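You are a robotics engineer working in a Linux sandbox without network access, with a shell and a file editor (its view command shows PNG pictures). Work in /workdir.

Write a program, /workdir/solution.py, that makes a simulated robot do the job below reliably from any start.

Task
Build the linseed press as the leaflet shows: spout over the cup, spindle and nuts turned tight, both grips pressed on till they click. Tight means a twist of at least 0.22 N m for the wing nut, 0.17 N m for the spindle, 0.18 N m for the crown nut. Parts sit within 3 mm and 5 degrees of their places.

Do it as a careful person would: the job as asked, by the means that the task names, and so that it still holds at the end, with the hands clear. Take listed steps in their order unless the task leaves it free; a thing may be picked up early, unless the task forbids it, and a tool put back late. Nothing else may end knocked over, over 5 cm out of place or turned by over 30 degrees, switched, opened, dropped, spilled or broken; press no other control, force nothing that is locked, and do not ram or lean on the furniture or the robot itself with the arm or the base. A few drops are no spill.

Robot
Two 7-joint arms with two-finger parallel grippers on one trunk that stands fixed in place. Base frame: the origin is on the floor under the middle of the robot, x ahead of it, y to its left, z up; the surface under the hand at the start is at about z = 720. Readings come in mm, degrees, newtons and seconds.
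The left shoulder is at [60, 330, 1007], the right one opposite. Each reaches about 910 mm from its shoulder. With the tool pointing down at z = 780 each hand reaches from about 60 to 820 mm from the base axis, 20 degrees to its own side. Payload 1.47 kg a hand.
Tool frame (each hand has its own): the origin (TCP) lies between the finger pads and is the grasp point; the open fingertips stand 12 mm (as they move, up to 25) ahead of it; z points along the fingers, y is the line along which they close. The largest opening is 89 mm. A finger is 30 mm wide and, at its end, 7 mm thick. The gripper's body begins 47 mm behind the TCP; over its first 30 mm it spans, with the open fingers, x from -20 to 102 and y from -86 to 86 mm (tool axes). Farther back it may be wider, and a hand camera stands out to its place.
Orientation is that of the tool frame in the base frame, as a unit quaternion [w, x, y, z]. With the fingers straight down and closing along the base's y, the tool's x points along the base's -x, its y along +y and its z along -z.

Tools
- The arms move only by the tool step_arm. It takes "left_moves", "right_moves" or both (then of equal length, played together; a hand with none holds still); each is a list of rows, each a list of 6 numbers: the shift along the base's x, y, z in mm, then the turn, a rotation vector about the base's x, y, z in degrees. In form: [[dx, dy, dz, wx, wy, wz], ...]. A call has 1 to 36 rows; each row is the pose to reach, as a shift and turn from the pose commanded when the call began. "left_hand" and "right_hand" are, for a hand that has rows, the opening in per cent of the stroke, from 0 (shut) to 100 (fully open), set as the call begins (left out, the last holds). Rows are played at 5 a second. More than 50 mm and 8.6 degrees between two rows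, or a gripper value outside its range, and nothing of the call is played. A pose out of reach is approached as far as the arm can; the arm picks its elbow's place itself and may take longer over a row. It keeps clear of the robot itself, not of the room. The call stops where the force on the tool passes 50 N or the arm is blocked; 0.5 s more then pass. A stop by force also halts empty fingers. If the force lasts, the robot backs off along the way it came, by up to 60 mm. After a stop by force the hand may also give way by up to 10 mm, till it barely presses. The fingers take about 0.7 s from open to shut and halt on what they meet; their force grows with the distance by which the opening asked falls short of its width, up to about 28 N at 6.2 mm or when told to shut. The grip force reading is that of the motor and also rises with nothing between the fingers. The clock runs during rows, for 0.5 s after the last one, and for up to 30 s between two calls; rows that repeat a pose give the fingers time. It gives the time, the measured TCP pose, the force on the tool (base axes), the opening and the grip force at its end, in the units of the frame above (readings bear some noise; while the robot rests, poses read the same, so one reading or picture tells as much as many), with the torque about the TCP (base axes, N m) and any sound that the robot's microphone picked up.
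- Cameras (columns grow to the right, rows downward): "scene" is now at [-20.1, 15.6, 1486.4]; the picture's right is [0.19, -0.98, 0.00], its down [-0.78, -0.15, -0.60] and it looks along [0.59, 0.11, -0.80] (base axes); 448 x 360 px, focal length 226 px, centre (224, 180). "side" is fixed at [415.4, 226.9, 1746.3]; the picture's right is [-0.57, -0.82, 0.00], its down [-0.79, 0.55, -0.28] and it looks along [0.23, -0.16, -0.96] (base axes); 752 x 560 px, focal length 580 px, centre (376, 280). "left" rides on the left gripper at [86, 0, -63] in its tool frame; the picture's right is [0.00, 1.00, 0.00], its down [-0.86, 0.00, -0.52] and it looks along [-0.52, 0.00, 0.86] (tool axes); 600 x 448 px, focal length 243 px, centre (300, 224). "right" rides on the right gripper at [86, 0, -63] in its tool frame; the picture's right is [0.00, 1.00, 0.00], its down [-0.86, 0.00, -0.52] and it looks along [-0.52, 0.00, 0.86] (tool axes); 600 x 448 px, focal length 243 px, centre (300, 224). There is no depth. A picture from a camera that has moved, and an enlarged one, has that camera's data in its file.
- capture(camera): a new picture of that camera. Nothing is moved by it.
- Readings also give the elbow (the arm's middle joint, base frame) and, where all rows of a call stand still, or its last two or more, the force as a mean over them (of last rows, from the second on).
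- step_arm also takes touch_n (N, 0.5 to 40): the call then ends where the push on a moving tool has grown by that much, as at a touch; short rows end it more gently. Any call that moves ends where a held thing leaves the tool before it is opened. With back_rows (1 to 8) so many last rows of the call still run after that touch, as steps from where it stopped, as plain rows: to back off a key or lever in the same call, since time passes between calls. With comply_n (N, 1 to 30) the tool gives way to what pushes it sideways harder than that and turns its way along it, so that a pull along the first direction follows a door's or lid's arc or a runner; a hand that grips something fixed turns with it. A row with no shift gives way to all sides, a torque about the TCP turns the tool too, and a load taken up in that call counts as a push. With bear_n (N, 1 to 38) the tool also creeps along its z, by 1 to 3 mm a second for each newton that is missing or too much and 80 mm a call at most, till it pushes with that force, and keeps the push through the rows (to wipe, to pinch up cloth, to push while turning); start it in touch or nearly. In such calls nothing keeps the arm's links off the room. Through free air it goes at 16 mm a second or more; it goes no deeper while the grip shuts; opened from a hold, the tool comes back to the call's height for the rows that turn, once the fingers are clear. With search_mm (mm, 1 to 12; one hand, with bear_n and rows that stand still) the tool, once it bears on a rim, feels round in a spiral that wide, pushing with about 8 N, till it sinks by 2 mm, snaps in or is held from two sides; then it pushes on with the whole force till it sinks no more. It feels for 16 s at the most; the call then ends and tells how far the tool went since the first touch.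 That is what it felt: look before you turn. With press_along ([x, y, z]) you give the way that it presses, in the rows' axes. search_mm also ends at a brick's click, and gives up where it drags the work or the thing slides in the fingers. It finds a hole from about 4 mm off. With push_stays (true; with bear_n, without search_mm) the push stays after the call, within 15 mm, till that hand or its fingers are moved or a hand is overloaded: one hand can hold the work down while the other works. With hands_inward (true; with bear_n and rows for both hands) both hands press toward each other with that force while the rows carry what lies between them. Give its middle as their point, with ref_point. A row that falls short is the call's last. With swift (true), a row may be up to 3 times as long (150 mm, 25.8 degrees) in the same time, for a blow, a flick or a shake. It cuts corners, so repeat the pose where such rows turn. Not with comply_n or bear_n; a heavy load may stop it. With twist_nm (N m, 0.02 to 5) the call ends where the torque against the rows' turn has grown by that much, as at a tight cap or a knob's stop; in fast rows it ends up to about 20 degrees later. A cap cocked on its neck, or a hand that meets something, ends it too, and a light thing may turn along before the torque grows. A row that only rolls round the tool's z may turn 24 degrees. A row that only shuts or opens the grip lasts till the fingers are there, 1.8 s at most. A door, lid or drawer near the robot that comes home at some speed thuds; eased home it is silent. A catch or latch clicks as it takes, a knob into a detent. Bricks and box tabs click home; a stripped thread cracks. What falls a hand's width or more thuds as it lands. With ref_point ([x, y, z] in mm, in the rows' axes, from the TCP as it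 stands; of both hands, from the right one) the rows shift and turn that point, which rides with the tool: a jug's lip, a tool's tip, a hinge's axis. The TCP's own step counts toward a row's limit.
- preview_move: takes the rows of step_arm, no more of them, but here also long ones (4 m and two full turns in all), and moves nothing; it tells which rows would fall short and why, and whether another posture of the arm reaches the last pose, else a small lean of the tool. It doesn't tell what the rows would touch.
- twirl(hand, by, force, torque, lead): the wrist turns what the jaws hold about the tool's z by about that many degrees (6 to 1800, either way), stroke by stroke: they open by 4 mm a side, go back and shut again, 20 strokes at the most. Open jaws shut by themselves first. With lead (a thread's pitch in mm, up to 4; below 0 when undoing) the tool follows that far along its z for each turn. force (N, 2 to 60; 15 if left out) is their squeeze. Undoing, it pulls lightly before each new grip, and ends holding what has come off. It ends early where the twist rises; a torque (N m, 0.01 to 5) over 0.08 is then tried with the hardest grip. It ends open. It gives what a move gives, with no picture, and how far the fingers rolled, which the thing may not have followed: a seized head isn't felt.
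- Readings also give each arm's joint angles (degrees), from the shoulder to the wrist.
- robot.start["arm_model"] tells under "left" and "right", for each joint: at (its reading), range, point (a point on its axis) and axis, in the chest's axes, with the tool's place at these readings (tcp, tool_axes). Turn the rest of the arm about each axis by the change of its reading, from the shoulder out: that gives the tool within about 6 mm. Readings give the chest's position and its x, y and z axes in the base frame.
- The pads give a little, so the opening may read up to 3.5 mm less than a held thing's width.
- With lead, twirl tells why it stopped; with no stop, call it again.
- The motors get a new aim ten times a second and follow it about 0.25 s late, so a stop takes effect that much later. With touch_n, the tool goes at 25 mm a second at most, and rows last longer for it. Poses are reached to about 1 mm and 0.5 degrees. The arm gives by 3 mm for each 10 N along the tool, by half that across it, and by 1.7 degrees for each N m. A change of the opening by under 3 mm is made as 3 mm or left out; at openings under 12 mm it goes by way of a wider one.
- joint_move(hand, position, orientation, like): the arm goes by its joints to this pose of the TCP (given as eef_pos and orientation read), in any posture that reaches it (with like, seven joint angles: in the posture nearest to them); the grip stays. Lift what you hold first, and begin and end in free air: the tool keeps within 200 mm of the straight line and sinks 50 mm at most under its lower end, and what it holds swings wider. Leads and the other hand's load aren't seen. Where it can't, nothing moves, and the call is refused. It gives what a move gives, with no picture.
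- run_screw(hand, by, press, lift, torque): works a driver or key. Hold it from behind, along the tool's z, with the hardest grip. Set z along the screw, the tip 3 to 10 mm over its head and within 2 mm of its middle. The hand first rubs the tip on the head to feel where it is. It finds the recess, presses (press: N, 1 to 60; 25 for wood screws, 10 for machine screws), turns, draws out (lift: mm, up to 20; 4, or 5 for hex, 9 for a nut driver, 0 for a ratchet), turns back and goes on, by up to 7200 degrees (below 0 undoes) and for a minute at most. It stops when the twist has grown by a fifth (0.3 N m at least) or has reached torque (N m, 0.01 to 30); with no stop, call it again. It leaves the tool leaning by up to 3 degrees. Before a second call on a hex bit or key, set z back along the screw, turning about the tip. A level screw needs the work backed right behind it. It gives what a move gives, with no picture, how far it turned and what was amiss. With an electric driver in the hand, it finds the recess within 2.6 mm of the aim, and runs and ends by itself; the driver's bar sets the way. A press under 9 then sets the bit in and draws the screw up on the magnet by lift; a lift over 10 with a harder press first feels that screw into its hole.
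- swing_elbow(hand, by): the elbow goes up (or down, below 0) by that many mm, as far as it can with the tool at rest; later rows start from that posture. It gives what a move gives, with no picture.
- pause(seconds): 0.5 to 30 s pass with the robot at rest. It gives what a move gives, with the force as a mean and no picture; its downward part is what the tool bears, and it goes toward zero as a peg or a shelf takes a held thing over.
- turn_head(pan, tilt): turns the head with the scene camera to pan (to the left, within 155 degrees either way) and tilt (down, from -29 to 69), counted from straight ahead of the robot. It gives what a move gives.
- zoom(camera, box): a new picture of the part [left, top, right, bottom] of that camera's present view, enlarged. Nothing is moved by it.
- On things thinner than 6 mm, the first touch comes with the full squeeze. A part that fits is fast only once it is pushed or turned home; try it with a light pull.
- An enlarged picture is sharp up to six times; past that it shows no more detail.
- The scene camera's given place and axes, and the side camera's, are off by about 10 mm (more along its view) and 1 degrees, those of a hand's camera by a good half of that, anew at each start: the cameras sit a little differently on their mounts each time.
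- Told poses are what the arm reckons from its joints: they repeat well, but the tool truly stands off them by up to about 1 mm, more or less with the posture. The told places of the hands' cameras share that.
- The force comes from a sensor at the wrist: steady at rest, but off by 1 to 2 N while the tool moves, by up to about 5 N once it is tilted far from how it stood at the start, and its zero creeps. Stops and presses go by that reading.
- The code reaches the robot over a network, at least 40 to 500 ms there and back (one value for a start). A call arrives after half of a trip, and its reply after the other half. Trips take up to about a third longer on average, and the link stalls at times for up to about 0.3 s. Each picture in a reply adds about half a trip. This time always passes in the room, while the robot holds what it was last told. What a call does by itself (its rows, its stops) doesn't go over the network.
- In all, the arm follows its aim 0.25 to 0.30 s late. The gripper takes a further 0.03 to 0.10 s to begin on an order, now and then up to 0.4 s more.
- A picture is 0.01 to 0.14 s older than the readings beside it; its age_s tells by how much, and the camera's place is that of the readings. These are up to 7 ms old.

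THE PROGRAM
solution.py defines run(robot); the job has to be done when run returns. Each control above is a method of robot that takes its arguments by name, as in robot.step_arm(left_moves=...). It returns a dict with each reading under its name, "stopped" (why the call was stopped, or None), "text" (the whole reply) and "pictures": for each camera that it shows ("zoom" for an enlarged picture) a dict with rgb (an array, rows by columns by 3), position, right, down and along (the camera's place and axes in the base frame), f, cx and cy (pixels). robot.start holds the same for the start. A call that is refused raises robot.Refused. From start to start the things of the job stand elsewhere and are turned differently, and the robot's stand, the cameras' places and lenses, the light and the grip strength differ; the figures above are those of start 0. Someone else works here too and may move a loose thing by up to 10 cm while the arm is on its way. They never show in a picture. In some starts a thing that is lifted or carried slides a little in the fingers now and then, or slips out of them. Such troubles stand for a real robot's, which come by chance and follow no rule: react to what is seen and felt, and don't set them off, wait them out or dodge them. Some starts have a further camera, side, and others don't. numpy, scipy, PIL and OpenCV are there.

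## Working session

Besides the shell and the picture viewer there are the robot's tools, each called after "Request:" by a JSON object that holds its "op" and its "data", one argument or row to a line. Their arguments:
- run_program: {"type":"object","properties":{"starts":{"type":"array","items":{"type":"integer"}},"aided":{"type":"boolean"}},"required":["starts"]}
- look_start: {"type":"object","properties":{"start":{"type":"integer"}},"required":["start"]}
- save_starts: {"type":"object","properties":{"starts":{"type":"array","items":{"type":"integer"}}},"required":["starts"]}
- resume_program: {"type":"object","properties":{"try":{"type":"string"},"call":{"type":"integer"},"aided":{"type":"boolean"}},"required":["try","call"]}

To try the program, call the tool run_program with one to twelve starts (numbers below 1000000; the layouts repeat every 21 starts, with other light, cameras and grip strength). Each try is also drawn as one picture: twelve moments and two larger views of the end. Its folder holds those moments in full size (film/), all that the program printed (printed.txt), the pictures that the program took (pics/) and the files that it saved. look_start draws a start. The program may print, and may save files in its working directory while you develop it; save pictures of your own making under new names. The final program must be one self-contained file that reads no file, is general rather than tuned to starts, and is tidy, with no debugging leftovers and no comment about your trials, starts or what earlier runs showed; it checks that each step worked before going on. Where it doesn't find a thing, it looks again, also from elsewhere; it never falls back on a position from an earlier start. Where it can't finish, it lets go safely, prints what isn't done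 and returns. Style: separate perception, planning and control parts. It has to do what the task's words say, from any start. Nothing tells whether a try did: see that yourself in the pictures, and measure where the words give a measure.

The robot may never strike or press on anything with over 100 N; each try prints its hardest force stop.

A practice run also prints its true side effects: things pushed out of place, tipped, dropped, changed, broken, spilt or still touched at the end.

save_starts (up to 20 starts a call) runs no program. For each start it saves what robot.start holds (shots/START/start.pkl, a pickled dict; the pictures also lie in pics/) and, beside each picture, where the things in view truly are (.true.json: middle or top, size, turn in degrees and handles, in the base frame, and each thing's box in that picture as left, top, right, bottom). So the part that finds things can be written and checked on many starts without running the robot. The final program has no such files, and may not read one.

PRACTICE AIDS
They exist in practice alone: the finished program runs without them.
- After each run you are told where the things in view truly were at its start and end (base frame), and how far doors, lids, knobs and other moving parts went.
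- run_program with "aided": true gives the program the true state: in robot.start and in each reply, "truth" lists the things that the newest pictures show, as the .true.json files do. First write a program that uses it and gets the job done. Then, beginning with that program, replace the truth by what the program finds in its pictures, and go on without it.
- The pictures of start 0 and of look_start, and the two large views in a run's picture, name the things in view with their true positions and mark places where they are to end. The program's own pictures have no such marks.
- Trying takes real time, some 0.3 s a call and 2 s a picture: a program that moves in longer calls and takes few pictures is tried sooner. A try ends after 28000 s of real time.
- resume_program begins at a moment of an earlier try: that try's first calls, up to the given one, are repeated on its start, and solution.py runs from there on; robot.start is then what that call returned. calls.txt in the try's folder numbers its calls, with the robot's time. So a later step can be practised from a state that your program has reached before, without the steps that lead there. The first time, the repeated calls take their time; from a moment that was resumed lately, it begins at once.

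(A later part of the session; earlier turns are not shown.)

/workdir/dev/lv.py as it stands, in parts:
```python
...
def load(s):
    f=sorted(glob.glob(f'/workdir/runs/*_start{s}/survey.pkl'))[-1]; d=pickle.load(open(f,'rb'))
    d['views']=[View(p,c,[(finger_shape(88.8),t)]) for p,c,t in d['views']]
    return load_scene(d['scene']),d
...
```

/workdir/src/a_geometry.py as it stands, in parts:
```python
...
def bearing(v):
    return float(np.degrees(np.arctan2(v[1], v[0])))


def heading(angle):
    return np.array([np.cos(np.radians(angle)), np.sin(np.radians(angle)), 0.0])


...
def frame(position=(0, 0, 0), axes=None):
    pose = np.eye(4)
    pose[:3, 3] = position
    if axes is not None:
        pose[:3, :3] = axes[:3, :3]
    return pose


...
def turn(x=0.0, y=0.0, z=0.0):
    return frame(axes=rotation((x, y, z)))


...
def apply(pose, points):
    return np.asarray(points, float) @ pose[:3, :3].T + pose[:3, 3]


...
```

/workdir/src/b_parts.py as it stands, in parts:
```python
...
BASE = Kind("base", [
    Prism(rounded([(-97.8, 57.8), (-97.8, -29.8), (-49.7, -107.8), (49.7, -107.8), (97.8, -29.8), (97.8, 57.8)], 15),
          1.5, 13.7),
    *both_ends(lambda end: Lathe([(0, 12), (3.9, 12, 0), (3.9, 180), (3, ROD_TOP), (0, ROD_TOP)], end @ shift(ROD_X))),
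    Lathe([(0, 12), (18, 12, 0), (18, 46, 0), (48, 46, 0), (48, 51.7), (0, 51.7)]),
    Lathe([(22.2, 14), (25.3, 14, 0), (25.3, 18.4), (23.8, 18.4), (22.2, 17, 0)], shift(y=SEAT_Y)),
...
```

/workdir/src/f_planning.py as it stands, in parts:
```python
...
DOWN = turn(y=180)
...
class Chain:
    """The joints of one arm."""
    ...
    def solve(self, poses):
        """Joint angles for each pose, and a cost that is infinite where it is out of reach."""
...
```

```bash
cd /workdir; cat src/k_hands.py src/l_job.py; echo ------; cat dev/hooks.py dev/run.py dev/w2.py dev/w3.py
```

```text
# =============================================================================
# Control: taking, carrying and setting down
# =============================================================================

def station(x, y, z=TABLE + 450):
    """The tool pose from which the camera at that point looks down on the table, clear of the fingers."""
    axes = turn(z=180) @ DOWN @ turn(y=18)
    return frame(np.array([x, y, z]) - apply(axes, CAMERA_MOUNT[:3, 3]), axes)


class Load:
    """A part between the fingers of an arm."""

    def __init__(self, arm, thing, grasp, in_hand):
        self.arm, self.thing, self.grasp, self.in_hand = arm, thing, grasp, in_hand

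    @property
    def pose(self):
        return self.arm.pose @ self.in_hand

    @property
    def blocker(self):
        return self.thing.kind.shape, self.pose

    def tool_for(self, pose, period):
        """The tool pose that gives the part this pose, with as little turning as the period allows."""
        now = self.arm.aim @ self.in_hand
        if period:
            pose = min(alike(period, pose), key=lambda other: distance(other, now)[1])
        else:
            pose = frame(pose[:3, 3], rotation(swing(now[:3, 2], pose[:3, 2])) @ now[:3, :3])
        return pose @ inverse(self.in_hand)


class Hands:
    """Both arms at work on the scene."""

    def __init__(self, robot):
        link = Link(robot)
        self.arms = {side: Arm(link, side) for side in ("left", "right")}
        self.chains = {side: arm.chain for side, arm in self.arms.items()}
        self.scene = Scene()
        self.load = None

    def watch(self, stopped):
        """Raises where a move that should have been free was stopped, or has lost its load."""
        if self.load and self.load.arm.width < self.load.grasp.width - 6:
            self.load = None
            raise Slipped("the part slipped out of the fingers")
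        if stopped:
            raise Trouble(stopped)

    def travel(self, arm, goal):
        load = apply(self.load.in_hand, self.load.thing.kind.shape.surface[::5]) if self.load else np.zeros((0, 3))
        ends = find_route(arm.chain, arm.aim, goal, self.scene.terrain(), arm.width, load)
        if not ends:
            raise Trouble("no free way")
        (first, _), (last, angles) = ends
        if distance(arm.aim, first)[0] > 3:
            self.watch(arm.move(first))
        self.watch(arm.swing(last, angles))
        self.watch(arm.move(goal, 25, settle=2))

    def park(self, arm):
        rest = station(400, 480 * np.sign(arm.chain.shoulder[1]))
        if distance(arm.aim, rest)[0] > 30:
            self.travel(arm, rest)

    def use(self, side):
        """The arm of that side, with the other one out of its way."""
        for arm in self.arms.values():
            if arm.side != side:
                self.park(arm)
        return self.arms[side]

    def survey(self, first=False):
        """Looks the whole table over, and brings the scene up to date."""
        sharp, whole = [], []
        for arm in self.arms.values():
            if first:
                arm.rise(max(TABLE + 360 - arm.pose[2, 3], 0))
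            else:
                self.park(arm)
                arm.open_to(STROKE)
        for x in (750, 440):
            for arm in self.arms.values():
                self.watch(arm.swing_to(station(x, 240 * np.sign(arm.chain.shoulder[1]))))
                if first and x == 750:
                    arm.eye.calibrate()
                sharp.append(arm.eye.wide())
                whole.append(arm.eye.whole())
        self.scene.confirm(sharp)
        self.scene.take_stock(sharp, tumbled=not first)
        self.scene.unknown = unknown_heights(whole, self.scene.things)

    def pick_site(self, thing):
        return Site(alike(thing.kind.period, thing.pose), 75 if thing.kind is PILLAR else 55, PICK_GAPS)

    def plan(self, thing, target, budget=60.0):
        return plan_transfer(thing.kind, self.pick_site(thing), target, self.scene.terrain(without=thing), self.chains, budget)

    def take(self, thing, plan):
        """Looks at the thing from over it, grips it as planned and lifts it."""
        arm, grasp, rise = self.use(plan.side), plan.grasp, self.pick_site(thing).rise
        if arm.width < STROKE - 3:
            arm.open_to(STROKE)
        self.travel(arm, shift(z=rise) @ plan.source @ grasp.pose)
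        before = thing.pose
        if not self.scene.look_at(arm.eye, thing):
            self.scene.loose.remove(thing)
            raise Trouble(f"the {thing.kind.name} is not where it was")
        length, angle = distance(before, thing.pose)
        if length > 8 or angle > 10:
            raise Trouble(f"the {thing.kind.name} has moved")
        source = thing.pose @ inverse(before) @ plan.source
        goal = source @ grasp.pose
        self.watch(arm.move(shift(z=rise - 15) @ goal, opening=plan.pick_opening))
        if arm.move(goal, 5, settle=1, touch_n=5) and arm.pose[2, 3] > goal[2, 3] + 1.5:
            raise Trouble(f"the fingers met something beside the {thing.kind.name}")
        arm.open_to(0)
        if not -4.5 < arm.width - grasp.width < 2:
            arm.open_to(plan.pick_opening)
            raise Trouble(f"the {thing.kind.name} is not properly between the fingers")
        self.scene.loose.remove(thing)
        in_hand = inverse(arm.pose) @ source
        self.load = Load(arm, thing, grasp, moved(in_hand, (inverse(grasp.pose) - in_hand)[1, 3] * Y))
        self.watch(arm.rise(rise, 10))

    def look_in_hand(self):
        load, arm = self.load, self.load.arm
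        view = arm.eye.close_up(apply(load.pose, load.thing.kind.shape.surface[::20]), 8, self.scene.blockers())
        fit = sight_in_hand(view, load.thing.kind, arm.pose, load.in_hand)
        if fit.score > 0.4:
            load.in_hand = inverse(arm.pose) @ fit.pose

    def line_up(self, step):
        """Looks at the held part and its guide. Gives the pose that the part is to have."""
        load, scene, eye = self.load, self.scene, self.load.arm.eye
        self.look_in_hand()
        if not scene.look_at_press(eye, [load.blocker]):
            raise Trouble("the base is not where it was")
        carrier, guide = step.carrier(scene), step.guide_pose(scene)
        if step.guide is not BASE.shape:
            view = eye.close_up(apply(guide, step.guide.surface[::20]), 5, scene.blockers(carrier) + [load.blocker])
            fit = refine([view], step.guide, guide, (1, 1, 0.3, 0, 0, 0.6 * (step.guide is RODS)))
            if fit.score > 0.4:
                guide = fit.pose
        return guide @ step.seat

    def lower(self, step, seat):
        """Lowers the held part into its seat, feeling for the way in. Tells how far over the seat it ends."""
        arm, entry, short = self.load.arm, step.entry, step.short
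        goal = self.load.tool_for(seat, step.period)
        floor = short if short and not step.thread and not step.snaps else -2.5

        def height():
            return arm.pose[2, 3] - goal[2, 3]

        def sink_to(level, stride):
            stopped = arm.move(shift(z=level) @ goal, stride, touch_n=4)
            self.watch(None)
            return stopped

        self.watch(arm.move(shift(z=entry + 5) @ goal, 5, settle=2))
        stopped = sink_to(max(entry - 8, floor), 1.5)
        if not stopped and entry - 8 > floor + 12:
            stopped = sink_to(floor + 8, 5)
        if not stopped and entry - 8 > floor:
            stopped = sink_to(floor, 1.5)
        if stopped and height() > short + 2:
            arm.play(np.zeros((2, 6)), bear_n=8, search_mm=3, press_along=[0, 0, -1])
        return height()

    def let_go(self, opening, rise):
        load, self.load = self.load, None
        load.thing.pose = load.pose
        load.arm.open_to(opening)
        self.watch(load.arm.rise(rise, 15, settle=1))
        return load.thing

    def set_down(self, pose, opening):
        """Sets the held part on the table."""
        load = self.load
        self.travel(load.arm, shift(z=25) @ pose @ inverse(load.in_hand))
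        self.look_in_hand()
        goal = load.tool_for(pose, load.thing.kind.period)
        self.watch(load.arm.move(shift(z=12) @ goal, 10))
        load.arm.move(shift(z=-1.5) @ goal, 2, touch_n=4)
        self.watch(None)
        thing = self.let_go(opening, 45)
        thing.pose = pose
        self.scene.loose.append(thing)

    def stand_over(self, thing, height, opening, rise=50.0):
        """Brings a hand upright over a part of the press, for the fingertips to come down to that height in it.

        Gives the arm and the tool pose for that.
        """
        terrain, options = self.scene.terrain(without=thing), []
        poses = np.array([frame(apply(thing.pose, height * Z) + fingertip(opening) * Z, turn(z=yaw(thing.pose) + angle) @ DOWN)
                          for angle in range(0, 360, 15)])
        for arm in self.arms.values():
            costs = arm.chain.solve(poses)[1] + arm.chain.solve(shift(z=rise) @ poses)[1]
            costs += np.where(hand_clear(poses, (opening,), terrain), 0, np.inf) + 0.003 * distance(arm.aim, poses[0])[0]
            options.append((costs.min(), arm.side, poses[costs.argmin()]))
        cost, side, goal = min(options, key=lambda option: option[0])
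        if not np.isfinite(cost):
            raise Trouble(f"no hand can get over the {thing.kind.name}")
        arm = self.use(side)
        self.travel(arm, shift(z=rise) @ goal)
        arm.open_to(opening)
        return arm, goal

    def new_grip(self, arm, thread, centre):
        """Opens the fingers, turns them back round the part, and shuts them upright with the TCP at centre."""
        arm.open_to(thread.opening)
        self.watch(arm.roll(-thread.stroke if thread.stroke == 180 else arm.roll_left - thread.stroke))
        arm.aim = arm.pose
        upright = frame(centre, rotation(swing(arm.aim[:3, 2], -Z)) @ arm.aim[:3, :3])
        self.watch(arm.move(upright, settle=1))
        arm.open_to(0)

    def tighten(self, arm, thread):
        """Turns on in small steps while the twist rises. Tells the twist that two readings bore out."""
        twists = [0.0]
        while len(twists) < 22 and min(twists[-2:]) < thread.aim and (len(twists) < 8 or max(twists) > 0.14):
            self.watch(arm.roll(3))
            twists.append(arm.twist)
        return sorted(twists)[-2]

    def screw(self, arm, thread):
        """Turns the part between the fingers down its thread, stroke by stroke, until it is tight."""
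        centre, turned = arm.pose[:3, 3], 0.0
        while turned * thread.pitch < 360 * (thread.travel + 5):
            stroke, before = max(arm.roll_left, 10), arm.roll_left
            push = dict(sink=thread.pitch * stroke / 360) if turned else dict(bear_n=3)
            stopped = arm.roll(stroke, stride=14, twist_nm=0.2, **push)
            turned += max(before - arm.roll_left, 20)
            centre = np.append(arm.pose[:2, 3], centre[2] - thread.pitch * (before - arm.roll_left) / 360)
            if stopped and arm.roll_left < 70:
                self.new_grip(arm, thread, centre)
            if stopped and self.tighten(arm, thread) > 1.25 * thread.enough:
                return
            if arm.roll_left < 110:
                self.new_grip(arm, thread, centre)
        raise Trouble("the thread does not come tight")


# =============================================================================
# Control: the job
# =============================================================================

DIRECT_BUDGET = 20.0  # a transfer that costs more is better made in two


class Job:
    def __init__(self, robot):
        self.hands = Hands(robot)
        self.scene = self.hands.scene

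    def fetch(self, step):
        """Gets a part for this step into a hand, with a grasp that suits its seat."""
        hands, scene = self.hands, self.scene
        for _ in range(4):
            things = [thing for thing in scene.loose if thing.kind is step.kind]
            if not things:
                hands.survey()
                continue
            plan, thing, budget = None, None, DIRECT_BUDGET
            for other in things:
                option = hands.plan(other, step.site(scene), budget)
                if option:
                    plan, thing, budget = option, other, option.cost
            if plan:
                hands.take(thing, plan)
                return plan
            for thing in things:
                plan = hands.plan(thing, staging_site(thing, scene.terrain(without=thing)))
                if plan:
                    hands.take(thing, plan)
                    hands.set_down(plan.target, plan.release_opening)
                    break
            else:
                raise Trouble(f"no grasp for the {step.kind.name}")
        raise Trouble(f"the {step.kind.name} could not be fetched")

    def attempt(self, step):
        hands, scene = self.hands, self.scene
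        plan = self.fetch(step)
        arm = hands.load.arm
        hands.travel(arm, shift(z=step.entry + HOVER) @ plan.target @ inverse(hands.load.in_hand))
        seat = hands.line_up(step)
        hands.lower(seat, step.entry, step.short)
        thing = hands.let_go(plan.release_opening, 30)
        thing.pose = frame(seat[:3, 3], seat if step.kind.period else scene.base.pose)
        scene.built.append(thing)
        view = arm.eye.close_up(thing.points[::20], 8, scene.blockers(thing))
        refine([view], step.kind.shape, thing.pose, (2, 2, 2, 3, 3, 3 * bool(step.kind.period)))

    def do(self, step):
        for _ in range(4):
            try:
                return self.attempt(step)
            except Trouble:
                if self.hands.load:
                    raise
        raise Trouble("gave up")
------


# ---------------- development hooks (not part of the final program) ----------------
import pickle, time, os, json, traceback, sys
np.set_printoptions(precision=2, suppress=True, linewidth=220)
_log = open("log.txt", "w", buffering=1)
CALLS = [0]
def LOG(*a):
    print(f"[{CALLS[0]}]", *a, file=_log)
class Spy:
    def __init__(s, robot, start=None):
        s._r = robot; s.start = start or robot.start; s.Refused = robot.Refused; s.truth = None; s.side = 'left'
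    def __getattr__(s, name):
        f = getattr(s._r, name)
        def g(**k):
            CALLS[0] += 1
            try: r = f(**k)
            except s.Refused as e:
                CALLS[0] -= 1; LOG(name, 'REFUSED', e); raise
            if r.get('truth'): s.truth = r['truth']
            if 't' in r and name not in ('zoom', 'capture'):
                h = k.get('hand') or ('left' if 'left_moves' in k else 'right' if 'right_moves' in k else s.side); s.side = h
                kk = {a: b for a, b in k.items() if not a.endswith('_moves') and a not in ('orientation', 'like', 'hand')}
                rows = k.get(h + '_moves')
                extra = [l for l in r['text'].split('\n') if not re.match(r'(t:|left_|right_|chest|head pan|truth|stopped|(left|right) joints allow)', l)]
                LOG(f"{r['t']:.1f}", name, h[0], f"{len(rows)}x{np.array(rows[-1])}" if rows else '', {a: (np.round(b, 1).tolist() if not isinstance(b, (str, bool)) else b) for a, b in kk.items()} or '',
                    '->', r[h + '_eef_pos'], 'F', r[h + '_contact_force'], *(('M', r[h + '_moment']) if norm(r[h + '_moment']) > .15 else ()), 'w', r[h + '_gripper_width'],
                    np.round(r[h + '_joint angles']).astype(int).tolist() if name == 'joint_move' or r['stopped'] else '', 'STOP ' + r['stopped'].replace('the commanded pose is now the measured one', '').replace('the force on the tool changed by as much as was asked', 'touch').replace('stopped ', '') if r['stopped'] else '', ' | '.join(extra)[:400])
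            return r
        return g
def DRAW(view, items, label='', gamma=.7):
    im = np.ascontiguousarray((255 * (view.rgb[..., ::-1] / 255.) ** gamma).astype(np.uint8))
    for shape, pose in items:
        o = Outline(view, shape, pose)
        if not len(o): continue
        for p, s in zip(o.pixels, o.agreement()):
            cv2.circle(im, tuple(np.round(p * 8).astype(int)), 7, (0, 255, 0) if s > .5 else (0, 0, 255), -1, cv2.LINE_AA, 3)
    cv2.putText(im, f"{CALLS[0]} {label}", (5, 18), 0, .55, (0, 255, 255), 2)
    os.makedirs('dbg', exist_ok=True)
    cv2.imwrite(f"dbg/{CALLS[0]:04d}_{label.split(':')[0].replace(' ', '_')}.jpg", im, [cv2.IMWRITE_JPEG_QUALITY, 88])
KIND = {k.name: k for k in KINDS}
def dump_scene(sc):
    return dict(base=sc.base.pose if sc.base else None, built=[(t.kind.name, t.pose) for t in sc.built], loose=[(t.kind.name, t.pose, t.score) for t in sc.loose], unknown=sc.unknown)
def load_scene(d):
    sc = Scene(); sc.base = Thing(BASE, d['base']); sc.built = [Thing(KIND[n], p) for n, p in d['built']]
    sc.loose = [Thing(KIND[n], p, s) for n, p, s in d['loose']]; sc.unknown = d['unknown']; return sc

def _wrap_fit(name):
    f = globals()[name]
    def g(views, shape, pose, *a, **k):
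        DEPTH[0] += 1
        try: fit = f(views, shape, pose, *a, **k)
        finally: DEPTH[0] -= 1
        caller = sys._getframe(1).f_code.co_name
        if not DEPTH[0] and caller not in ('sight', 'confirm', 'calibrate'):
            view = views[0] if isinstance(views, list) else views
            sh = shape.shape if isinstance(shape, Kind) else shape
            nm = next((k_.name for k_ in KINDS if k_.shape is sh), 'guide')
            p0 = pose @ a[0] if name == 'sight_in_hand' else (pose[0] if isinstance(pose, list) else pose)
            d = apply(fit.pose, sh.middle) - apply(p0, sh.middle); w = rotation_vector(fit.pose @ inverse(p0))
            LOG('  FIT', caller, name, nm, f'{fit.score:.2f} n={fit.points}', 'at', fit.pose[:3, 3], 'd', d, 'w', w)
            DRAW(view, [(sh, fit.pose)], f'{caller} {nm}: {fit.score:.2f}')
        return fit
    globals()[name] = g
DEPTH = [0]
for _n in ('refine', 'locate', 'sight_in_hand'): _wrap_fit(_n)
_plan = plan_transfer
def plan_transfer(kind, *a, **k):
    t = time.process_time(); p = _plan(kind, *a, **k)
    LOG('PLAN', kind.name, f'{time.process_time()-t:.1f}s', p and (p.side, round(float(p.cost), 1), 'lean', round(180 - lean(p.source @ p.grasp.pose)), round(180 - lean(p.target @ p.grasp.pose)), 'tcp', p.grasp.pose[:3, 3], 'from', p.source[:3, 3], 'to', p.target[:3, 3], float(p.pick_opening), float(p.release_opening)))
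    return p
_T = Trouble.__init__
def _ti(self, *a):
    LOG('TROUBLE', *a); _T(self, *a)
Trouble.__init__ = _ti
_do = Job.do
class Enough(BaseException): pass
def _do2(self, step, *a, **k):
    n = len(self.scene.built)
    pickle.dump(dict(scene=dump_scene(self.scene), mounts={s: a_.eye.mount for s, a_ in self.hands.arms.items()}, aims={s: a_.aim for s, a_ in self.hands.arms.items()}, start=ORIG[0], calls=CALLS[0], extra=getattr(self, 'extra', None)), open(f'ck_{CALLS[0]}.pkl', 'wb'))
    LOG('=========== STEP', n, step.kind.name, 'cpu %.0f' % time.process_time())
    if n >= CFG.get('until', 99): raise Enough()
    return _do(self, step, *a, **k)
Job.do = _do2
CFG = json.load(open('/workdir/dev/cfg.json')); ORIG = [None]
def run(robot):
    ck = pickle.load(open('/workdir/runs/' + CFG['resume'], 'rb')) if CFG.get('resume') else None
    now = robot.start
    ORIG[0] = ck['start'] if ck else dict(robot.start)
    spy = Spy(robot, ORIG[0]); job = Job(spy)
    try:
        if ck:
            CALLS[0] = ck['calls']; job.scene.__dict__.update(load_scene(ck['scene']).__dict__)
            for s, a in job.hands.arms.items(): a.eye.mount = ck['mounts'][s]
            CALLS[0] += 1; job.hands.arms['left'].link.readings = robot.pause(seconds=0.5)
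            for a in job.hands.arms.values(): a.aim = a.pose
            if 'aims' in ck:
                for s, a in job.hands.arms.items(): a.aim = ck['aims'][s]
        if CFG.get('script'): exec(open('/workdir/dev/' + CFG['script']).read(), dict(globals(), job=job, hands=job.hands, scene=job.scene, robot=spy))
        elif hasattr(job, 'run'): job.run()
        else:
            if not ck: job.hands.survey(first=True)
            for step in STEPS[len(job.scene.built):]: job.do(step)
    except Enough: pass
    except Exception:
        LOG(traceback.format_exc()); print(traceback.format_exc()[-150:])
    pickle.dump(dict(scene=dump_scene(job.scene), mounts={s: a_.eye.mount for s, a_ in job.hands.arms.items()}, start=ORIG[0], calls=CALLS[0]), open(f'ck_{CALLS[0]}.pkl', 'wb'))
    print('built', len(job.scene.built), 'calls', CALLS[0], 'cpu %.0f' % time.process_time())
arm = hands.arms['right']
def hover(step):
    plan = job.fetch(step)
    arm = hands.load.arm
    hands.travel(arm, shift(z=step.entry + HOVER) @ plan.target @ inverse(hands.load.in_hand))
    return arm, plan, hands.line_up(step)
step = STEPS[17]
hands.screw(arm, step.thread)
t = Thing(CROWN, step.guide_pose(scene) @ step.seat); scene.built.append(t)
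arm.open_to(50); arm.rise(40, settle=1)
view = arm.eye.close_up(t.points[::20], 6, scene.blockers(t))
fit = refine([view], CROWN.shape, t.pose, (2,2,2,2,2,0))
for step in STEPS[18:]:
    arm, plan, seat = hover(step)
    step.short = 16
    LOG('height', hands.lower(step, seat))
    t = hands.let_go(plan.release_opening, 40); scene.built.append(t)
    t.pose = frame(np.array([*seat[:2,3], t.pose[2,3]]))
    arm, goal = hands.stand_over(t, 33, 0, 30)
    view = arm.eye.close_up(t.points[::20], 12, scene.blockers(t))
    fit = refine([view], GRIP.shape, t.pose, (2,2,2,2,2,0))
    arm.move(shift(z=-10) @ goal, 3, touch_n=4)
    for k in range(8):
        s = arm.rise(-2, settle=1)
        LOG('   ', arm.pose[2,3] - fingertip(0) - 33 - seat[2,3], arm.force, re.findall('heard.*', arm.link.readings['text']))
        if s or 'click' in arm.link.readings['text']: break
    LOG(list(arm.link.readings))
    arm.rise(45, settle=1)
    t.pose = seat
    view = arm.eye.close_up(t.points[::20], 12, scene.blockers(t))
    fit = refine([view], GRIP.shape, t.pose, (2,2,2,2,2,0))
def hover(step):
    plan = job.fetch(step)
    arm = hands.load.arm
    hands.travel(arm, shift(z=step.entry + HOVER) @ plan.target @ inverse(hands.load.in_hand))
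    return arm, plan, hands.line_up(step)
for step in STEPS[13:15]:
    arm, plan, seat = hover(step)
    LOG('height', hands.lower(step, seat))
    thing = hands.load.thing; hands.load = None
    LOG('twist', hands.screw(arm, step.thread))
    thing.pose = frame(seat[:3,3], turn(z=yaw(arm.pose))); scene.built.append(thing)
    arm.open_to(50); arm.rise(40)
step = STEPS[15]
arm, plan, seat = hover(step)
LOG('height', hands.lower(step, seat))
t = hands.let_go(plan.release_opening, 40); t.pose = shift(z=10) @ seat; scene.built.append(t)
arm, goal = hands.stand_over(t, 56, 50)
view = arm.eye.close_up(t.points[::20], 12, scene.blockers(t))
fit = refine([view], SPINDLE.shape, t.pose, (2,2,2,2,2,0))
goal = moved(goal, apply(fit.pose, 60*Z) - apply(t.pose, 60*Z))
arm.move(goal, 5, settle=1, touch_n=5); arm.open_to(0)
LOG('twist', hands.screw(arm, step.thread))
arm.open_to(50); arm.rise(40, settle=1); t.pose = seat
view = arm.eye.close_up(t.points[::20], 6, scene.blockers(t))
fit = refine([view], SPINDLE.shape, t.pose, (2,2,2,1,1,0))
DRIVE = Shape(Lathe([(0,78),(2.9,78),(2.9,91.5),(0,91.5)], drawn=False), SPINDLE_WITH_DRIVE.solids[1])
fits = [refine([view], DRIVE, fit.pose @ turn(z=a), (.5,.5,.5,0,0,8)) for a in range(0,180,15)]
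t.pose = frame(fit.pose[:3,3], turn(z=yaw(max(fits, key=lambda f: f.score).pose)))
LOG('yaw', yaw(t.pose))
step = STEPS[16]
arm, plan, seat = hover(step)
LOG('height', hands.lower(step, seat))
t = hands.let_go(plan.release_opening, 40); t.pose = seat; scene.built.append(t)
view = arm.eye.close_up(t.points[::20], 6, scene.blockers(t))
fit = refine([view], BAR.shape, t.pose, (2,2,2,2,2,2))
step = STEPS[17]
arm, plan, seat = hover(step)
step.short = 13
LOG('height', hands.lower(step, seat))
arm.eye.close_up(apply(arm.pose, [(0,0,25)]), 35)
```

```bash
cd /workdir; ls pics shots runs dev | head -120; cat lg; cat dev/pm.py dev/pp.py dev/mont.py dev/lv.py dev/e5.py; ls runs/025_start5; nproc; free -g
```

```text
dev:
c4.py
cb.pkl
cfg.json
dv.py
e4.py
e5.py
f1.py
f3.py
fing.pkl
fing2.pkl
g0.py
hooks.py
lv.py
mont.py
pm.py
pp.py
run.py
sv.py
w1.py
w2.py
w3.py
xl.py

pics:

runs:
002_start1
003_start0
004_start0
005_start0
006_start0
007_start0
008_start0
009_start0
010_start0
011_start0
011_start1
011_start11
011_start12
011_start2
011_start3
011_start4
011_start5
011_start6
011_start7
012_start0
012_start1
012_start2
012_start3
012_start4
012_start5
012_start6
012_start7
012_start8
012_start9
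013_start0
014_start1
014_start2
014_start4
014_start5
015_start5
016_start5
017_start5
018_start5
019_start5
020_start5
021_start5
022_start5
023_start5
024_start5
025_start5

shots:
0
1
10
11
12
13
14
15
16
17
18
19
2
3
4
5
6
7
8
9
#!/bin/bash
# usage: lg RUNDIR [from call] [to call] [grep -E filter]; N= lines, W= width
awk -v a=${2:-0} -v b=${3:-99999} '{n=$1; gsub(/[\[\]]/,"",n); if ($1 ~ /^\[[0-9]+\]/) {on=(n+0>=a && n+0<=b)}; if (on) print}' /workdir/runs/$1/log.txt | sed -E "s/\[ +/[/g; s/ +\]/]/g; s/  +/ /g; s/, / /g; s/step_arm/s/; s/joint_move/J/; s/ -?0\. -?0\. -?0\.\]/]/; s/ q *$//; s/ q \| *$//; s/'//g; s/STOP in row [0-9]+ \([a-z]+ hand\):/STOP/; s/; the commanded pose now lies on the row.s line as far along as the tool got//; s/(left|right)_hand/hand/" | grep -v '^ *~~\|^ *\^^' | grep -E "${4:-.}" | cut -c1-${W:-190} | head -${N:-60}
import sys,glob,cv2,os
sys.path.insert(0,'/workdir/dev')
from mont import montage
r=sys.argv[1]; a=int(sys.argv[2]); b=int(sys.argv[3]); sc=float(sys.argv[4]) if len(sys.argv)>4 else .62
fs=[f for f in sorted(glob.glob(f'/workdir/runs/{r}/dbg/*.jpg')) if a<=int(os.path.basename(f)[:4])<=b and (len(sys.argv)<6 or any(k in f for k in sys.argv[5].split(',')))]
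montage([cv2.imread(f) for f in fs],min(len(fs),int(1500/(600*sc))),'/tmp/m.png',sc)
import sys,glob,cv2
sys.path.insert(0,'/workdir/dev')
from mont import montage
r=sys.argv[1]; n=int(sys.argv[2]); sc=float(sys.argv[3]) if len(sys.argv)>3 else .62
fs=sorted(glob.glob(f'/workdir/runs/{r}/pics/*.png'))[-n:]
import numpy as np
montage([(255*(cv2.imread(f)/255.)**.75).astype(np.uint8) for f in fs],min(len(fs),int(1500/(600*sc))),'/tmp/m.png',sc)
import sys,glob,pickle,numpy as np,cv2
def montage(ims,cols,name,scale=1):
    ims=[cv2.resize(i,None,fx=scale,fy=scale,interpolation=cv2.INTER_AREA) if scale!=1 else i for i in ims]
    h=max(i.shape[0] for i in ims); w=max(i.shape[1] for i in ims); rows=-(-len(ims)//cols)
    o=np.zeros((rows*h,cols*w,3),np.uint8)
    for k,i in enumerate(ims): o[k//cols*h:k//cols*h+i.shape[0],k%cols*w:k%cols*w+i.shape[1]]=i
    cv2.imwrite(name,o)
def lab(d):
    im=np.ascontiguousarray(d['rgb'][...,::-1]); cv2.putText(im,d['tag'],(5,20),0,.6,(0,255,255),2); return im
import glob,os
os.chdir('/tmp')
for f in sorted(glob.glob('/workdir/src/*.py'))+['/workdir/dev/hooks.py']: exec(compile(open(f).read(),f,'exec'))
sys.path.insert(0,'/workdir/dev')
from mont import montage
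def load(s):
    f=sorted(glob.glob(f'/workdir/runs/*_start{s}/survey.pkl'))[-1]; d=pickle.load(open(f,'rb'))
    d['views']=[View(p,c,[(finger_shape(88.8),t)]) for p,c,t in d['views']]
    return load_scene(d['scene']),d
def map_image(sc,scale=.4):
    h=sc.terrain().fine-TABLE; im=cv2.applyColorMap((255*np.sqrt(np.clip(h/330,0,1))).astype(np.uint8),cv2.COLORMAP_TURBO)
    return cv2.resize(np.ascontiguousarray(im[::-1,::-1]),None,fx=scale,fy=scale,interpolation=cv2.INTER_AREA)

def station(x, y, bearing_=0.0):
    axes = turn(z=180 + bearing_) @ DOWN @ turn(y=18)
    return frame(np.array([x, y, 1170.0]) - axes[:3, :3] @ CAMERA_MOUNT[:3, 3], axes)

def run(robot):
    robot = Spy(robot)
    link = Link(robot); arms = {s: Arm(link, s) for s in ('left', 'right')}
    for a in arms.values(): a.rise(max(1080 - a.pose[2, 3], 0))
    views = []; wholes = []; cal = {}
    for x in (750, 440):
        for a, y in zip(arms.values(), (240, -240)):
            a.swing_to(station(x, y))
            if x == 750:
                t = time.process_time(); cal[a.side] = round(a.eye.calibrate(), 2); LOG('calib', cal, time.process_time() - t, a.eye.mount[:3, 3])
            views.append(a.eye.wide()); wholes.append(a.eye.whole())
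    sc = Scene(); t = time.process_time(); sc.take_stock(views); t1 = time.process_time()
    sc.unknown = unknown_heights(wholes, sc.things)
    print(cal, {k.name: n for k, n in sc.missing().items()}, round(t1 - t, 1), round(time.process_time() - t1, 1), 'min score %.2f' % min(t.score for t in sc.things))
    pickle.dump(dict(scene=dump_scene(sc), start={k: v for k, v in robot.start.items()},
                     views=[(dict(rgb=v.rgb, f=v.focal, cx=v.centre[0] + .5, cy=v.centre[1] + .5), v.camera, v.blockers[0][1]) for v in views + wholes]), open('survey.pkl', 'wb'))
calls.txt
ck_808.pkl
dbg
film
film.png
log.txt
pics
printed.txt
solution.py
2
               total        used        free      shared  buff/cache   available
Mem:               3           0           3           0           0           3
Swap:              0           0           0
```

View /workdir/start0/pics/000_side.png

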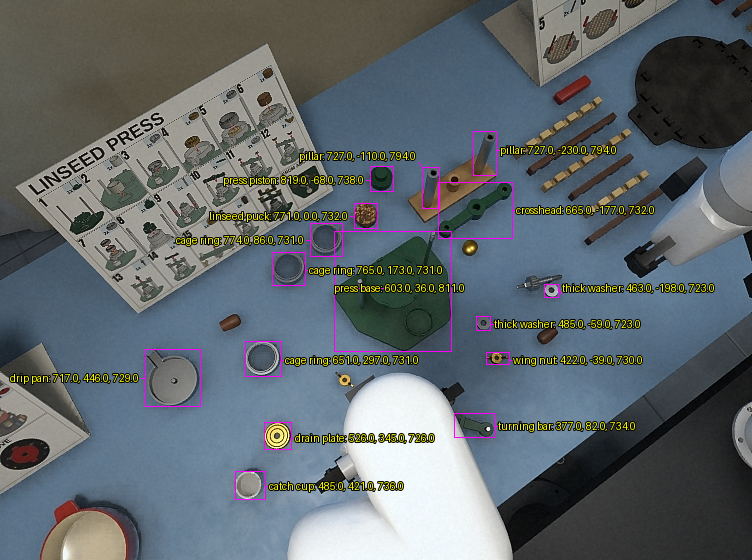

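```bash
cd /workdir; for r in runs/01[3-9]* runs/02*; do echo "$r takes=$(grep -c 'PLAN' $r/log.txt) slips=$(grep -c 'left the tool' $r/log.txt) calls=$(wc -l < $r/calls.txt)"; done; grep -h -B3 'left the tool' runs/*/log.txt | cut -c1-330 | head -20; echo; grep -n -A22 'STEP 4 puck' runs/014_start5/log.txt | cut -c1-200; cat runs/014_start5/printed.txt | head -20; ls -la --time-style=full-iso runs/014_start5/pics | sed -n '4p;$p'
```

```text
runs/013_start0 takes=3 slips=1 calls=94
runs/014_start1 takes=10 slips=0 calls=211
runs/014_start2 takes=14 slips=0 calls=273
runs/014_start4 takes=10 slips=0 calls=147
runs/014_start5 takes=18 slips=0 calls=325
runs/015_start5 takes=2 slips=0 calls=368
runs/016_start5 takes=0 slips=0 calls=421
runs/017_start5 takes=0 slips=0 calls=454
runs/018_start5 takes=0 slips=0 calls=486
runs/019_start5 takes=2 slips=0 calls=529
runs/020_start5 takes=0 slips=1 calls=488
runs/021_start5 takes=0 slips=0 calls=589
runs/022_start5 takes=3 slips=1 calls=422
runs/023_start5 takes=6 slips=0 calls=636
runs/024_start5 takes=0 slips=0 calls=793
runs/025_start5 takes=10 slips=0 calls=808
[91] 107.1 step_arm l 2x[0. 0. 0. 0. 0. 0.] {'left_hand': 0.0} -> [526.2, 344.7, 747.8] F [-0.1, -0.2, -0.3] M [0.04, -0.01, -0.01] w 43.3 q   left joints allow a turn about the tool's z of: [220.0, -220.0]
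[92] 108.9 step_arm l 6x[ 0.  0. 55.  0.  0.  0.]  -> [526.2, 345.0, 802.8] F [-0.2, -0.1, -1.7] M [0.0, -0.02, -0.01] w 43.3 q   left joints allow a turn about the tool's z of: [210.0, -220.0]
[93] 110.5 step_arm l 5x[  0.   0. 150.   0.   0.   0.]  -> [526.5, 345.3, 953.2] F [0.1, 0.1, -1.9] M [-0.02, 0.01, 0.0] w 43.3 q   left joints allow a turn about the tool's z of: [170.0, -170.0]
[94] 112.2 joint_move l  {'position': [628.5, 36.3, 952.8]} -> [631.0, 95.3, 961.7] F [-0.7, -1.1, -0.3] M [0.07, -0.11, 0.01] w 0.0 q [22, 30, 0, 76, 0, 74, 10] STOP stopped (left hand): the held thing left the tool; the commanded pose is now the measured one heard: thud | stopped (left hand): the held thing left the tool; the 
--
[458]    p [593.7 -27.5 921. ] yaw -42.7 lean 179.27 w 29.6 M [-0.04 -0.16 -0.86] F [ 5.6 -4.7 -0.1] [ 37.  36.  -5.  74.   4.  70. -11.]
[459] 839.6 step_arm l 3x[ 0.  0.  0.  0.  0. 50.] {'bear_n': 2} -> [598.0, -26.8, 920.7] F [11.2, -6.2, 2.4] M [-0.11, -0.28, 0.13] w 15.2   
[459]    p [598.  -26.8 920.7] yaw 8.8 lean 178.30 w 15.2 M [-0.11 -0.28  0.13] F [11.2 -6.2  2.4] [ 43.  36. -13.  75.   9.  68.  38.]
[460] 841.2 step_arm l 3x[ 0.  0.  0.  0.  0. 50.] {'bear_n': 2} -> [598.5, -16.5, 919.0] F [-0.3, 0.2, -0.1] w 0.0 [47, 37, -20, 76, 12, 69, 76] STOP in row 3 (left hand): the held thing left the tool;  
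--
[419] 786.1 step_arm l 1x[0. 0. 0. 0. 0. 0.] {'left_hand': 0.0} -> [557.4, 335.3, 750.0] F [-0.5, 0.0, 0.0] w 17.6   
[420] 788.1 step_arm l 6x[ 0.  0. 55.  0.  0.  0.]  -> [557.8, 335.3, 804.8] F [-0.7, -0.2, -0.8] w 17.6   
[421] 790.0 step_arm l 5x[  0.   0. 150.   0.   0.   0.]  -> [557.0, 335.3, 954.6] F [-0.6, 0.0, -1.2] w 17.6   
[422] 792.0 joint_move l  {'position': [591.9, -25.5, 954.6]} -> [615.4, 140.8, 963.1] F [0.0, -1.4, -0.5] M [0.16, -0.02, -0.02] w 0.0 [19, 23, 0, 87, 0, 70, 36] STOP (left hand): the held thing left the tool;  heard: thud

104:[125] =========== STEP 4 puck cpu 23
105-[125] PLAN puck 0.8s ('right', 5.2, 'lean', 0, 0, 'tcp', array([ 0.  ,  0.  , 34.22]), 'from', array([517.85, 191.01, 720.86]), 'to', array([594.71,  42.42, 789.92]), 58.0, 54.0)
106-[126] 196.6 step_arm r 1x[0. 0. 0. 0. 0. 0.] {'right_hand': 100.0} -> [594.9, 42.3, 840.7] F [-0.2, -0.2, 0.0] w 88.8   
107-[127] 198.2 step_arm r 3x[ 0.    0.   89.33  0.    0.    0.  ]  -> [594.4, 42.2, 929.5] F [-0.1, -0.1, -0.5] w 88.8   
108-[128] 200.5 joint_move r  {'position': [517.9, 191.0, 930.1]} -> [518.6, 190.3, 930.4] F [0.1, 0.0, 0.0] w 88.8 [48, 55, 0, 40, 0, 85, 4]  
109-[129] 203.5 step_arm r 7x[   0.    0. -120.    0.    0.    0.]  -> [517.6, 191.0, 810.3] F [0.0, -0.3, 0.1] w 88.8   
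110-[130]   FIT look_at locate puck 0.64 n=406 at [517.45 191.36 721.47] d [-0.4   0.35  0.61] w [0. 0. 0.]
111-[131] 205.6 step_arm r 1x[ -0.4    0.35 -15.86   0.     0.     0.  ] {'right_hand': 65.3} -> [517.6, 191.6, 793.7] F [-0.1, -0.1, 0.1] w 58.0   
112-[132] 208.4 step_arm r 10x[  0.  -0. -40.   0.   0.   0.] {'touch_n': 5} -> [517.4, 191.2, 753.8] F [-0.4, 0.0, 0.1] w 58.0   
113-[133] 210.3 step_arm r 1x[0. 0. 0. 0. 0. 0.] {'right_hand': 0.0} -> [517.6, 191.2, 754.6] F [-0.2, -0.2, 0.5] w 37.6   
114-[134] 212.4 step_arm r 6x[ 0.  0. 55.  0.  0.  0.]  -> [517.6, 191.6, 809.2] F [0.2, -0.1, -0.2] w 37.6   
115-[135] 214.4 step_arm r 5x[-16.49 -18.79 150.     0.     0.     0.  ]  -> [501.0, 172.7, 958.6] F [0.2, -0.1, -0.1] w 37.6   
116-[136] 215.7 joint_move r  {'position': [594.7, 42.4, 959.2]} -> [594.3, 42.8, 959.0] F [-0.4, 0.1, -0.6] w 37.6 [35, 39, 0, 63, 0, 78, 6]  
117-[137] 217.9 step_arm r 7x[   0.      0.   -104.71    0.      0.      0.  ]  -> [594.3, 42.0, 854.0] F [0.2, -0.3, -0.2] w 37.6   
118-[138]   FIT look_in_hand sight_in_hand puck 0.66 n=382 at [586.83  37.83 815.17] d [-6.72 -3.75 -4.27] w [-2.22  3.89 -0.  ]
119-[139]   FIT look_at_press refine base 0.80 n=516 at [593.83  42.66 720.55] d [-0.62  0.01 -0.17] w [0.   0.   0.33]
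120-[140]   FIT line_up refine ring 0.80 n=1148 at [594.71  42.67 778.18] d [0.61 0.09 0.43] w [0. 0. 0.]
121-[141] 221.4 step_arm r 5x[ 4.88  2.93 -9.96  2.21 -3.9   0.  ]  -> [599.3, 45.1, 845.2] F [-0.1, -0.2, -0.1] w 37.6   
122-[142] 224.1 step_arm r 9x[  0.   0. -13.   0.   0.   0.] {'touch_n': 4} -> [600.0, 45.7, 832.0] F [0.2, 0.0, 1.4] w 37.6   
123-[143] 225.7 step_arm r 4x[ 0.   0.  -4.5  0.   0.   0. ] {'touch_n': 4} -> [600.0, 45.7, 831.9] F [-0.3, -0.2, 1.1] w 37.6 [35, 42, 0, 81, -1, 53, 7] STOP in row 4 (right hand): touch; the command
124-[144] 233.0 step_arm r 2x[0. 0. 0. 0. 0. 0.] {'bear_n': 8, 'search_mm': 3, 'press_along': [0, 0, -1]} -> [598.1, 42.4, 826.6] F [-0.1, 0.0, 0.7] w 37.2 [34, 41, 1, 83, -1, 52, 6] STOP in row 2 (ri
125-[145] 234.2 step_arm r 1x[0. 0. 0. 0. 0. 0.] {'right_hand': 60.8} -> [598.2, 42.5, 826.5] F [0.1, 0.2, 0.0] w 54.0   
126-[146] 235.8 step_arm r 4x[ 0.  0. 30.  0.  0.  0.]  -> [598.8, 43.2, 856.8] F [0.0, 0.0, -0.1] w 54.0   
built 13 calls 325 cpu 33
-rw-r--r-- 1 agent agent    193 1970-01-01 00:00:00.000000000 +0000 000_left.json
-rw-r--r-- 1 agent agent 360528 1970-01-01 00:00:00.000000000 +0000 369_zoom.png
```

```bash
cd /workdir; head -c 1500 runs/014_start5/calls.txt; echo; python3 - <<'E'
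import json,glob
f=glob.glob('/workdir/shots/5/pics/*side*.true.json')+glob.glob('/workdir/shots/5/pics/*scene*.true.json')
d=json.load(open(f[0]))
print(json.dumps(d)[:2500])
E
```

```text
1 1.7 s step_arm
2 3.3 s step_arm
3 7.4 s joint_move
4 9.0 s step_arm
5 9.4 s zoom
6 10.8 s step_arm
7 11.1 s zoom
8 12.6 s step_arm
9 12.9 s zoom
10 13.4 s zoom
11 15.1 s step_arm
12 15.4 s zoom
13 15.8 s zoom
14 16.7 s zoom
15 17.1 s zoom
16 17.6 s zoom
17 18.1 s zoom
18 18.6 s capture
19 23.1 s joint_move
20 24.7 s step_arm
21 25.0 s zoom
22 26.5 s step_arm
23 26.8 s zoom
24 28.4 s step_arm
25 28.7 s zoom
26 29.1 s zoom
27 30.7 s step_arm
28 31.0 s zoom
29 31.5 s zoom
30 32.3 s zoom
31 32.7 s zoom
32 33.2 s zoom
33 33.6 s zoom
34 34.1 s capture
35 36.5 s joint_move
36 36.8 s zoom
37 37.2 s zoom
38 37.6 s zoom
39 38.1 s zoom
40 38.6 s capture
41 41.1 s joint_move
42 41.4 s zoom
43 41.9 s zoom
44 42.3 s zoom
45 42.8 s zoom
46 43.2 s capture
47 59.4 s joint_move
48 60.8 s step_arm
49 62.8 s joint_move
50 64.2 s step_arm
51 64.5 s zoom
52 66.4 s step_arm
53 69.0 s step_arm
54 70.7 s step_arm
55 72.7 s step_arm
56 75.2 s joint_move
57 78.4 s step_arm
58 78.7 s zoom
59 79.2 s zoom
60 81.5 s step_arm
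61 84.3 s step_arm
62 85.5 s step_arm
63 87.1 s step_arm
64 87.4 s zoom
65 89.7 s step_arm
66 91.6 s step_arm
67 93.7 s joint_move
68 96.3 s step_arm
69 96.6 s zoom
70 98.2 s step_arm
71 101.0 s step_arm
72 102.7 s step_arm
73 104.8 s step_arm
74 106.8 s step_arm
75 110.0 s joint_move
76 112.4 s step_arm
77 112.7 s zoom
78 113.3 s zoom
79 115.5 s step_arm
80 118.0 s step_arm
81 119.2 s step_arm
82 120.9 s step_arm
83 121.1 s zoom
84 123.5 s step_arm
85 126.3 s joint_move
86 128.9 s s
{"time_s": 0.0, "things": [{"name": "press base", "centre": [569.0, 43.0, 811.0], "size": [196.0, 166.0, 182.0], "yaw": -91.0, "tilt": 0, "foot_top_z": [720.0, 902.0], "box": [387, 241, 498, 363]}, {"name": "catch cup", "centre": [450.0, 272.0, 736.0], "size": [42.0, 42.0, 32.0], "yaw": -147.0, "tilt": 0, "foot_top_z": [720.0, 752.0], "box": [324, 203, 348, 229]}, {"name": "drip pan", "centre": [741.0, 189.0, 729.0], "size": [84.0, 108.0, 18.0], "yaw": 174.0, "tilt": 0, "foot_top_z": [720.0, 738.0], "box": [476, 181, 522, 238]}, {"name": "drain plate", "centre": [700.0, 390.0, 726.0], "size": [42.0, 42.0, 12.0], "yaw": -176.0, "tilt": 0, "foot_top_z": [720.0, 732.0], "box": [428, 114, 451, 137]}, {"name": "cage ring", "centre": [326.0, 230.0, 731.0], "size": [57.0, 57.0, 22.0], "yaw": 92.0, "tilt": 0, "foot_top_z": [720.0, 742.0], "box": [264, 241, 297, 274]}, {"name": "cage ring", "centre": [614.0, 244.0, 731.0], "size": [57.0, 57.0, 22.0], "yaw": 67.0, "tilt": 0, "foot_top_z": [720.0, 742.0], "box": [408, 188, 440, 220]}, {"name": "cage ring", "centre": [665.0, 467.0, 731.0], "size": [57.0, 57.0, 22.0], "yaw": 167.0, "tilt": 0, "foot_top_z": [720.0, 742.0], "box": [395, 81, 425, 112]}, {"name": "linseed puck", "centre": [517.0, 191.0, 732.0], "size": [42.0, 42.0, 24.0], "yaw": 81.0, "tilt":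 0, "foot_top_z": [720.0, 744.0], "box": [373, 232, 396, 257]}, {"name": "press piston", "centre": [379.0, -215.0, 738.0], "size": [44.0, 44.0, 36.0], "yaw": 125.0, "tilt": 0, "foot_top_z": [720.0, 756.0], "box": [372, 474, 398, 502]}, {"name": "crosshead", "centre": [594.0, -212.0, 732.0], "size": [162.0, 33.0, 24.0], "yaw": -50.0, "tilt": 0, "foot_top_z": [720.0, 744.0], "box": [459, 414, 548, 475]}, {"name": "pillar", "centre": [710.0, -129.0, 794.0], "size": [18.0, 18.0, 125.0], "yaw": -82.0, "tilt": 0, "foot_top_z": [732.0, 857.0], "box": [541, 362, 575, 381]}, {"name": "thick washer", "centre": [648.0, -107.0, 723.0], "size": [22.0, 22.0, 6.0], "yaw": 63.0, "tilt": 0, "foot_top_z": [720.0, 726.0], "box": [501, 369, 516, 383]}, {"name": "pillar", "centre": [727.0, -247.0, 794.0], "size": [18.0, 18.0, 125.0], "yaw": -82.0, "tilt": 0, "foot_top_z": [732.0, 857.0], "box": [578, 432, 617, 446]}, {"name": "thick washer", "centre": [447.0, -99.0, 723.0], "size": [22.0, 22.0, 6.0], "yaw": 20.0, "tilt": 0, "foot_top_z": [720.0, 726.0], "box": [393, 401, 407, 415]}, {"name": "turning bar", "centre": [451.0, 26.0, 734.0], "size": [128.0, 24.0, 28.0], "yaw": 90.0, "tilt": 0,
```

```bash
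cd /workdir; cat > dev/r1.py <<'E'
exec(open('/workdir/dev/lv.py').read())
for s in range(20):
    st=pickle.load(open(f'/workdir/shots/{s}/start.pkl','rb'))
    ch={k:Chain(st,k) for k in ('left','right')}
    base=None
    for f in glob.glob(f'/workdir/shots/{s}/pics/*.true.json'):
        for t in json.load(open(f))['things']:
            if t['name']=='press base': base=t
    if not base: print(s,'none'); continue
    P=turn(z=base['yaw']); c=np.array(base['centre']); P[:3,3]=[*(c-apply(P,BASE.shape.middle))[:2],720]
    out=[]
    for nm,p in (('rodA',(-68,0,195)),('rodB',(68,0,195)),('crown',(0,0,232))):
        q=apply(P,p); best=[]
        for k,c_ in ch.items():
            d=heading(bearing(q-c_.shoulder)); offs=np.arange(-100,200,2)
            poses=np.array([frame(q+o*d,turn(z=180)@DOWN) for o in offs]); ok=np.isfinite(c_.solve(poses)[1])
            best.append(int(offs[ok].max()) if ok.any() else -999)
        out.append((nm,best))
    print(s,P[:2,3].round(),base['yaw'],out, st['chest position'])
E
python3 dev/r1.py
```

```text
0 [628.  36.] -90.0 [('rodA', [88, -16]), ('rodB', [26, 58]), ('crown', [50, 12])] [0.0, -0.2, 1006.9]
1 [562.  45.] -90.0 [('rodA', [152, 30]), ('rodB', [86, 110]), ('crown', [112, 62])] [-0.0, 0.0, 1006.9]
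2 [645.  24.] -88.0 [('rodA', [70, -20]), ('rodB', [2, 46]), ('crown', [28, 6])] [-0.0, -0.0, 1007.2]
3 [ 626. -105.] -91.0 [('rodA', [24, 62]), ('rodB', [-58, 112]), ('crown', [-26, 80])] [0.0, 0.0, 1006.9]
4 [562. -55.] -90.0 [('rodA', [104, 92]), ('rodB', [22, 156]), ('crown', [56, 116])] [0.1, 0.1, 1007.0]
5 [594.  43.] -91.0 [('rodA', [120, 6]), ('rodB', [58, 86]), ('crown', [82, 38])] [-0.2, 0.1, 1007.0]
6 [625. -40.] -93.0 [('rodA', [54, 28]), ('rodB', [-14, 96]), ('crown', [12, 54])] [0.1, 0.0, 1007.2]
7 [600.  44.] -88.0 [('rodA', [118, 4]), ('rodB', [50, 76]), ('crown', [78, 32])] [0.1, 0.0, 1006.9]
8 [570. 106.] -89.0 [('rodA', [168, -18]), ('rodB', [110, 70]), ('crown', [132, 18])] [0.2, -0.1, 1006.9]
9 [612.  45.] -90.0 [('rodA', [106, -8]), ('rodB', [44, 68]), ('crown', [68, 22])] [0.0, -0.0, 1007.2]
10 [610. -62.] -89.0 [('rodA', [62, 54]), ('rodB', [-18, 112]), ('crown', [14, 76])] [0.0, 0.1, 1006.9]
11 [576. -44.] 170.0 [('rodA', [0, 56]), ('rodB', [122, 160]), ('crown', [52, 98])] [-0.0, -0.1, 1007.2]
12 [ 706. -178.] -175.0 [('rodA', [-999, -32]), ('rodB', [-74, 102]), ('crown', [-999, 26])] [-0.0, 0.0, 1007.1]
13 [612. -55.] -90.0 [('rodA', [62, 50]), ('rodB', [-16, 110]), ('crown', [16, 72])] [-0.1, -0.1, 1007.1]
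14 [624. -55.] -89.0 [('rodA', [52, 40]), ('rodB', [-26, 98]), ('crown', [6, 60])] [-0.1, -0.1, 1006.8]
15 [609. -45.] -89.0 [('rodA', [70, 48]), ('rodB', [-8, 108]), ('crown', [24, 70])] [-0.1, -0.0, 1007.0]
16 [562.  -5.] -90.0 [('rodA', [130, 62]), ('rodB', [54, 136]), ('crown', [84, 90])] [0.2, 0.0, 1007.0]
17 [597. -80.] 174.0 [('rodA', [-36, 46]), ('rodB', [80, 164]), ('crown', [12, 96])] [0.0, 0.0, 1006.7]
18 [638.  -1.] -89.0 [('rodA', [66, -2]), ('rodB', [-4, 64]), ('crown', [22, 24])] [0.1, 0.1, 1007.1]
19 [540. -59.] -93.0 [('rodA', [118, 108]), ('rodB', [38, 182]), ('crown', [70, 138])] [0.1, 0.0, 1006.9]
```

```bash
cd /workdir; ls runs/025_start5/film | head -20; grep -n "rack" -i dev/*.py | head
```

```text
00_1179s.png
01_1179s.png
02_1241s.png
03_1241s.png
04_1307s.png
05_1307s.png
06_1377s.png
07_1377s.png
08_1450s.png
09_1450s.png
10_1478s.png
11_1478s.png
```

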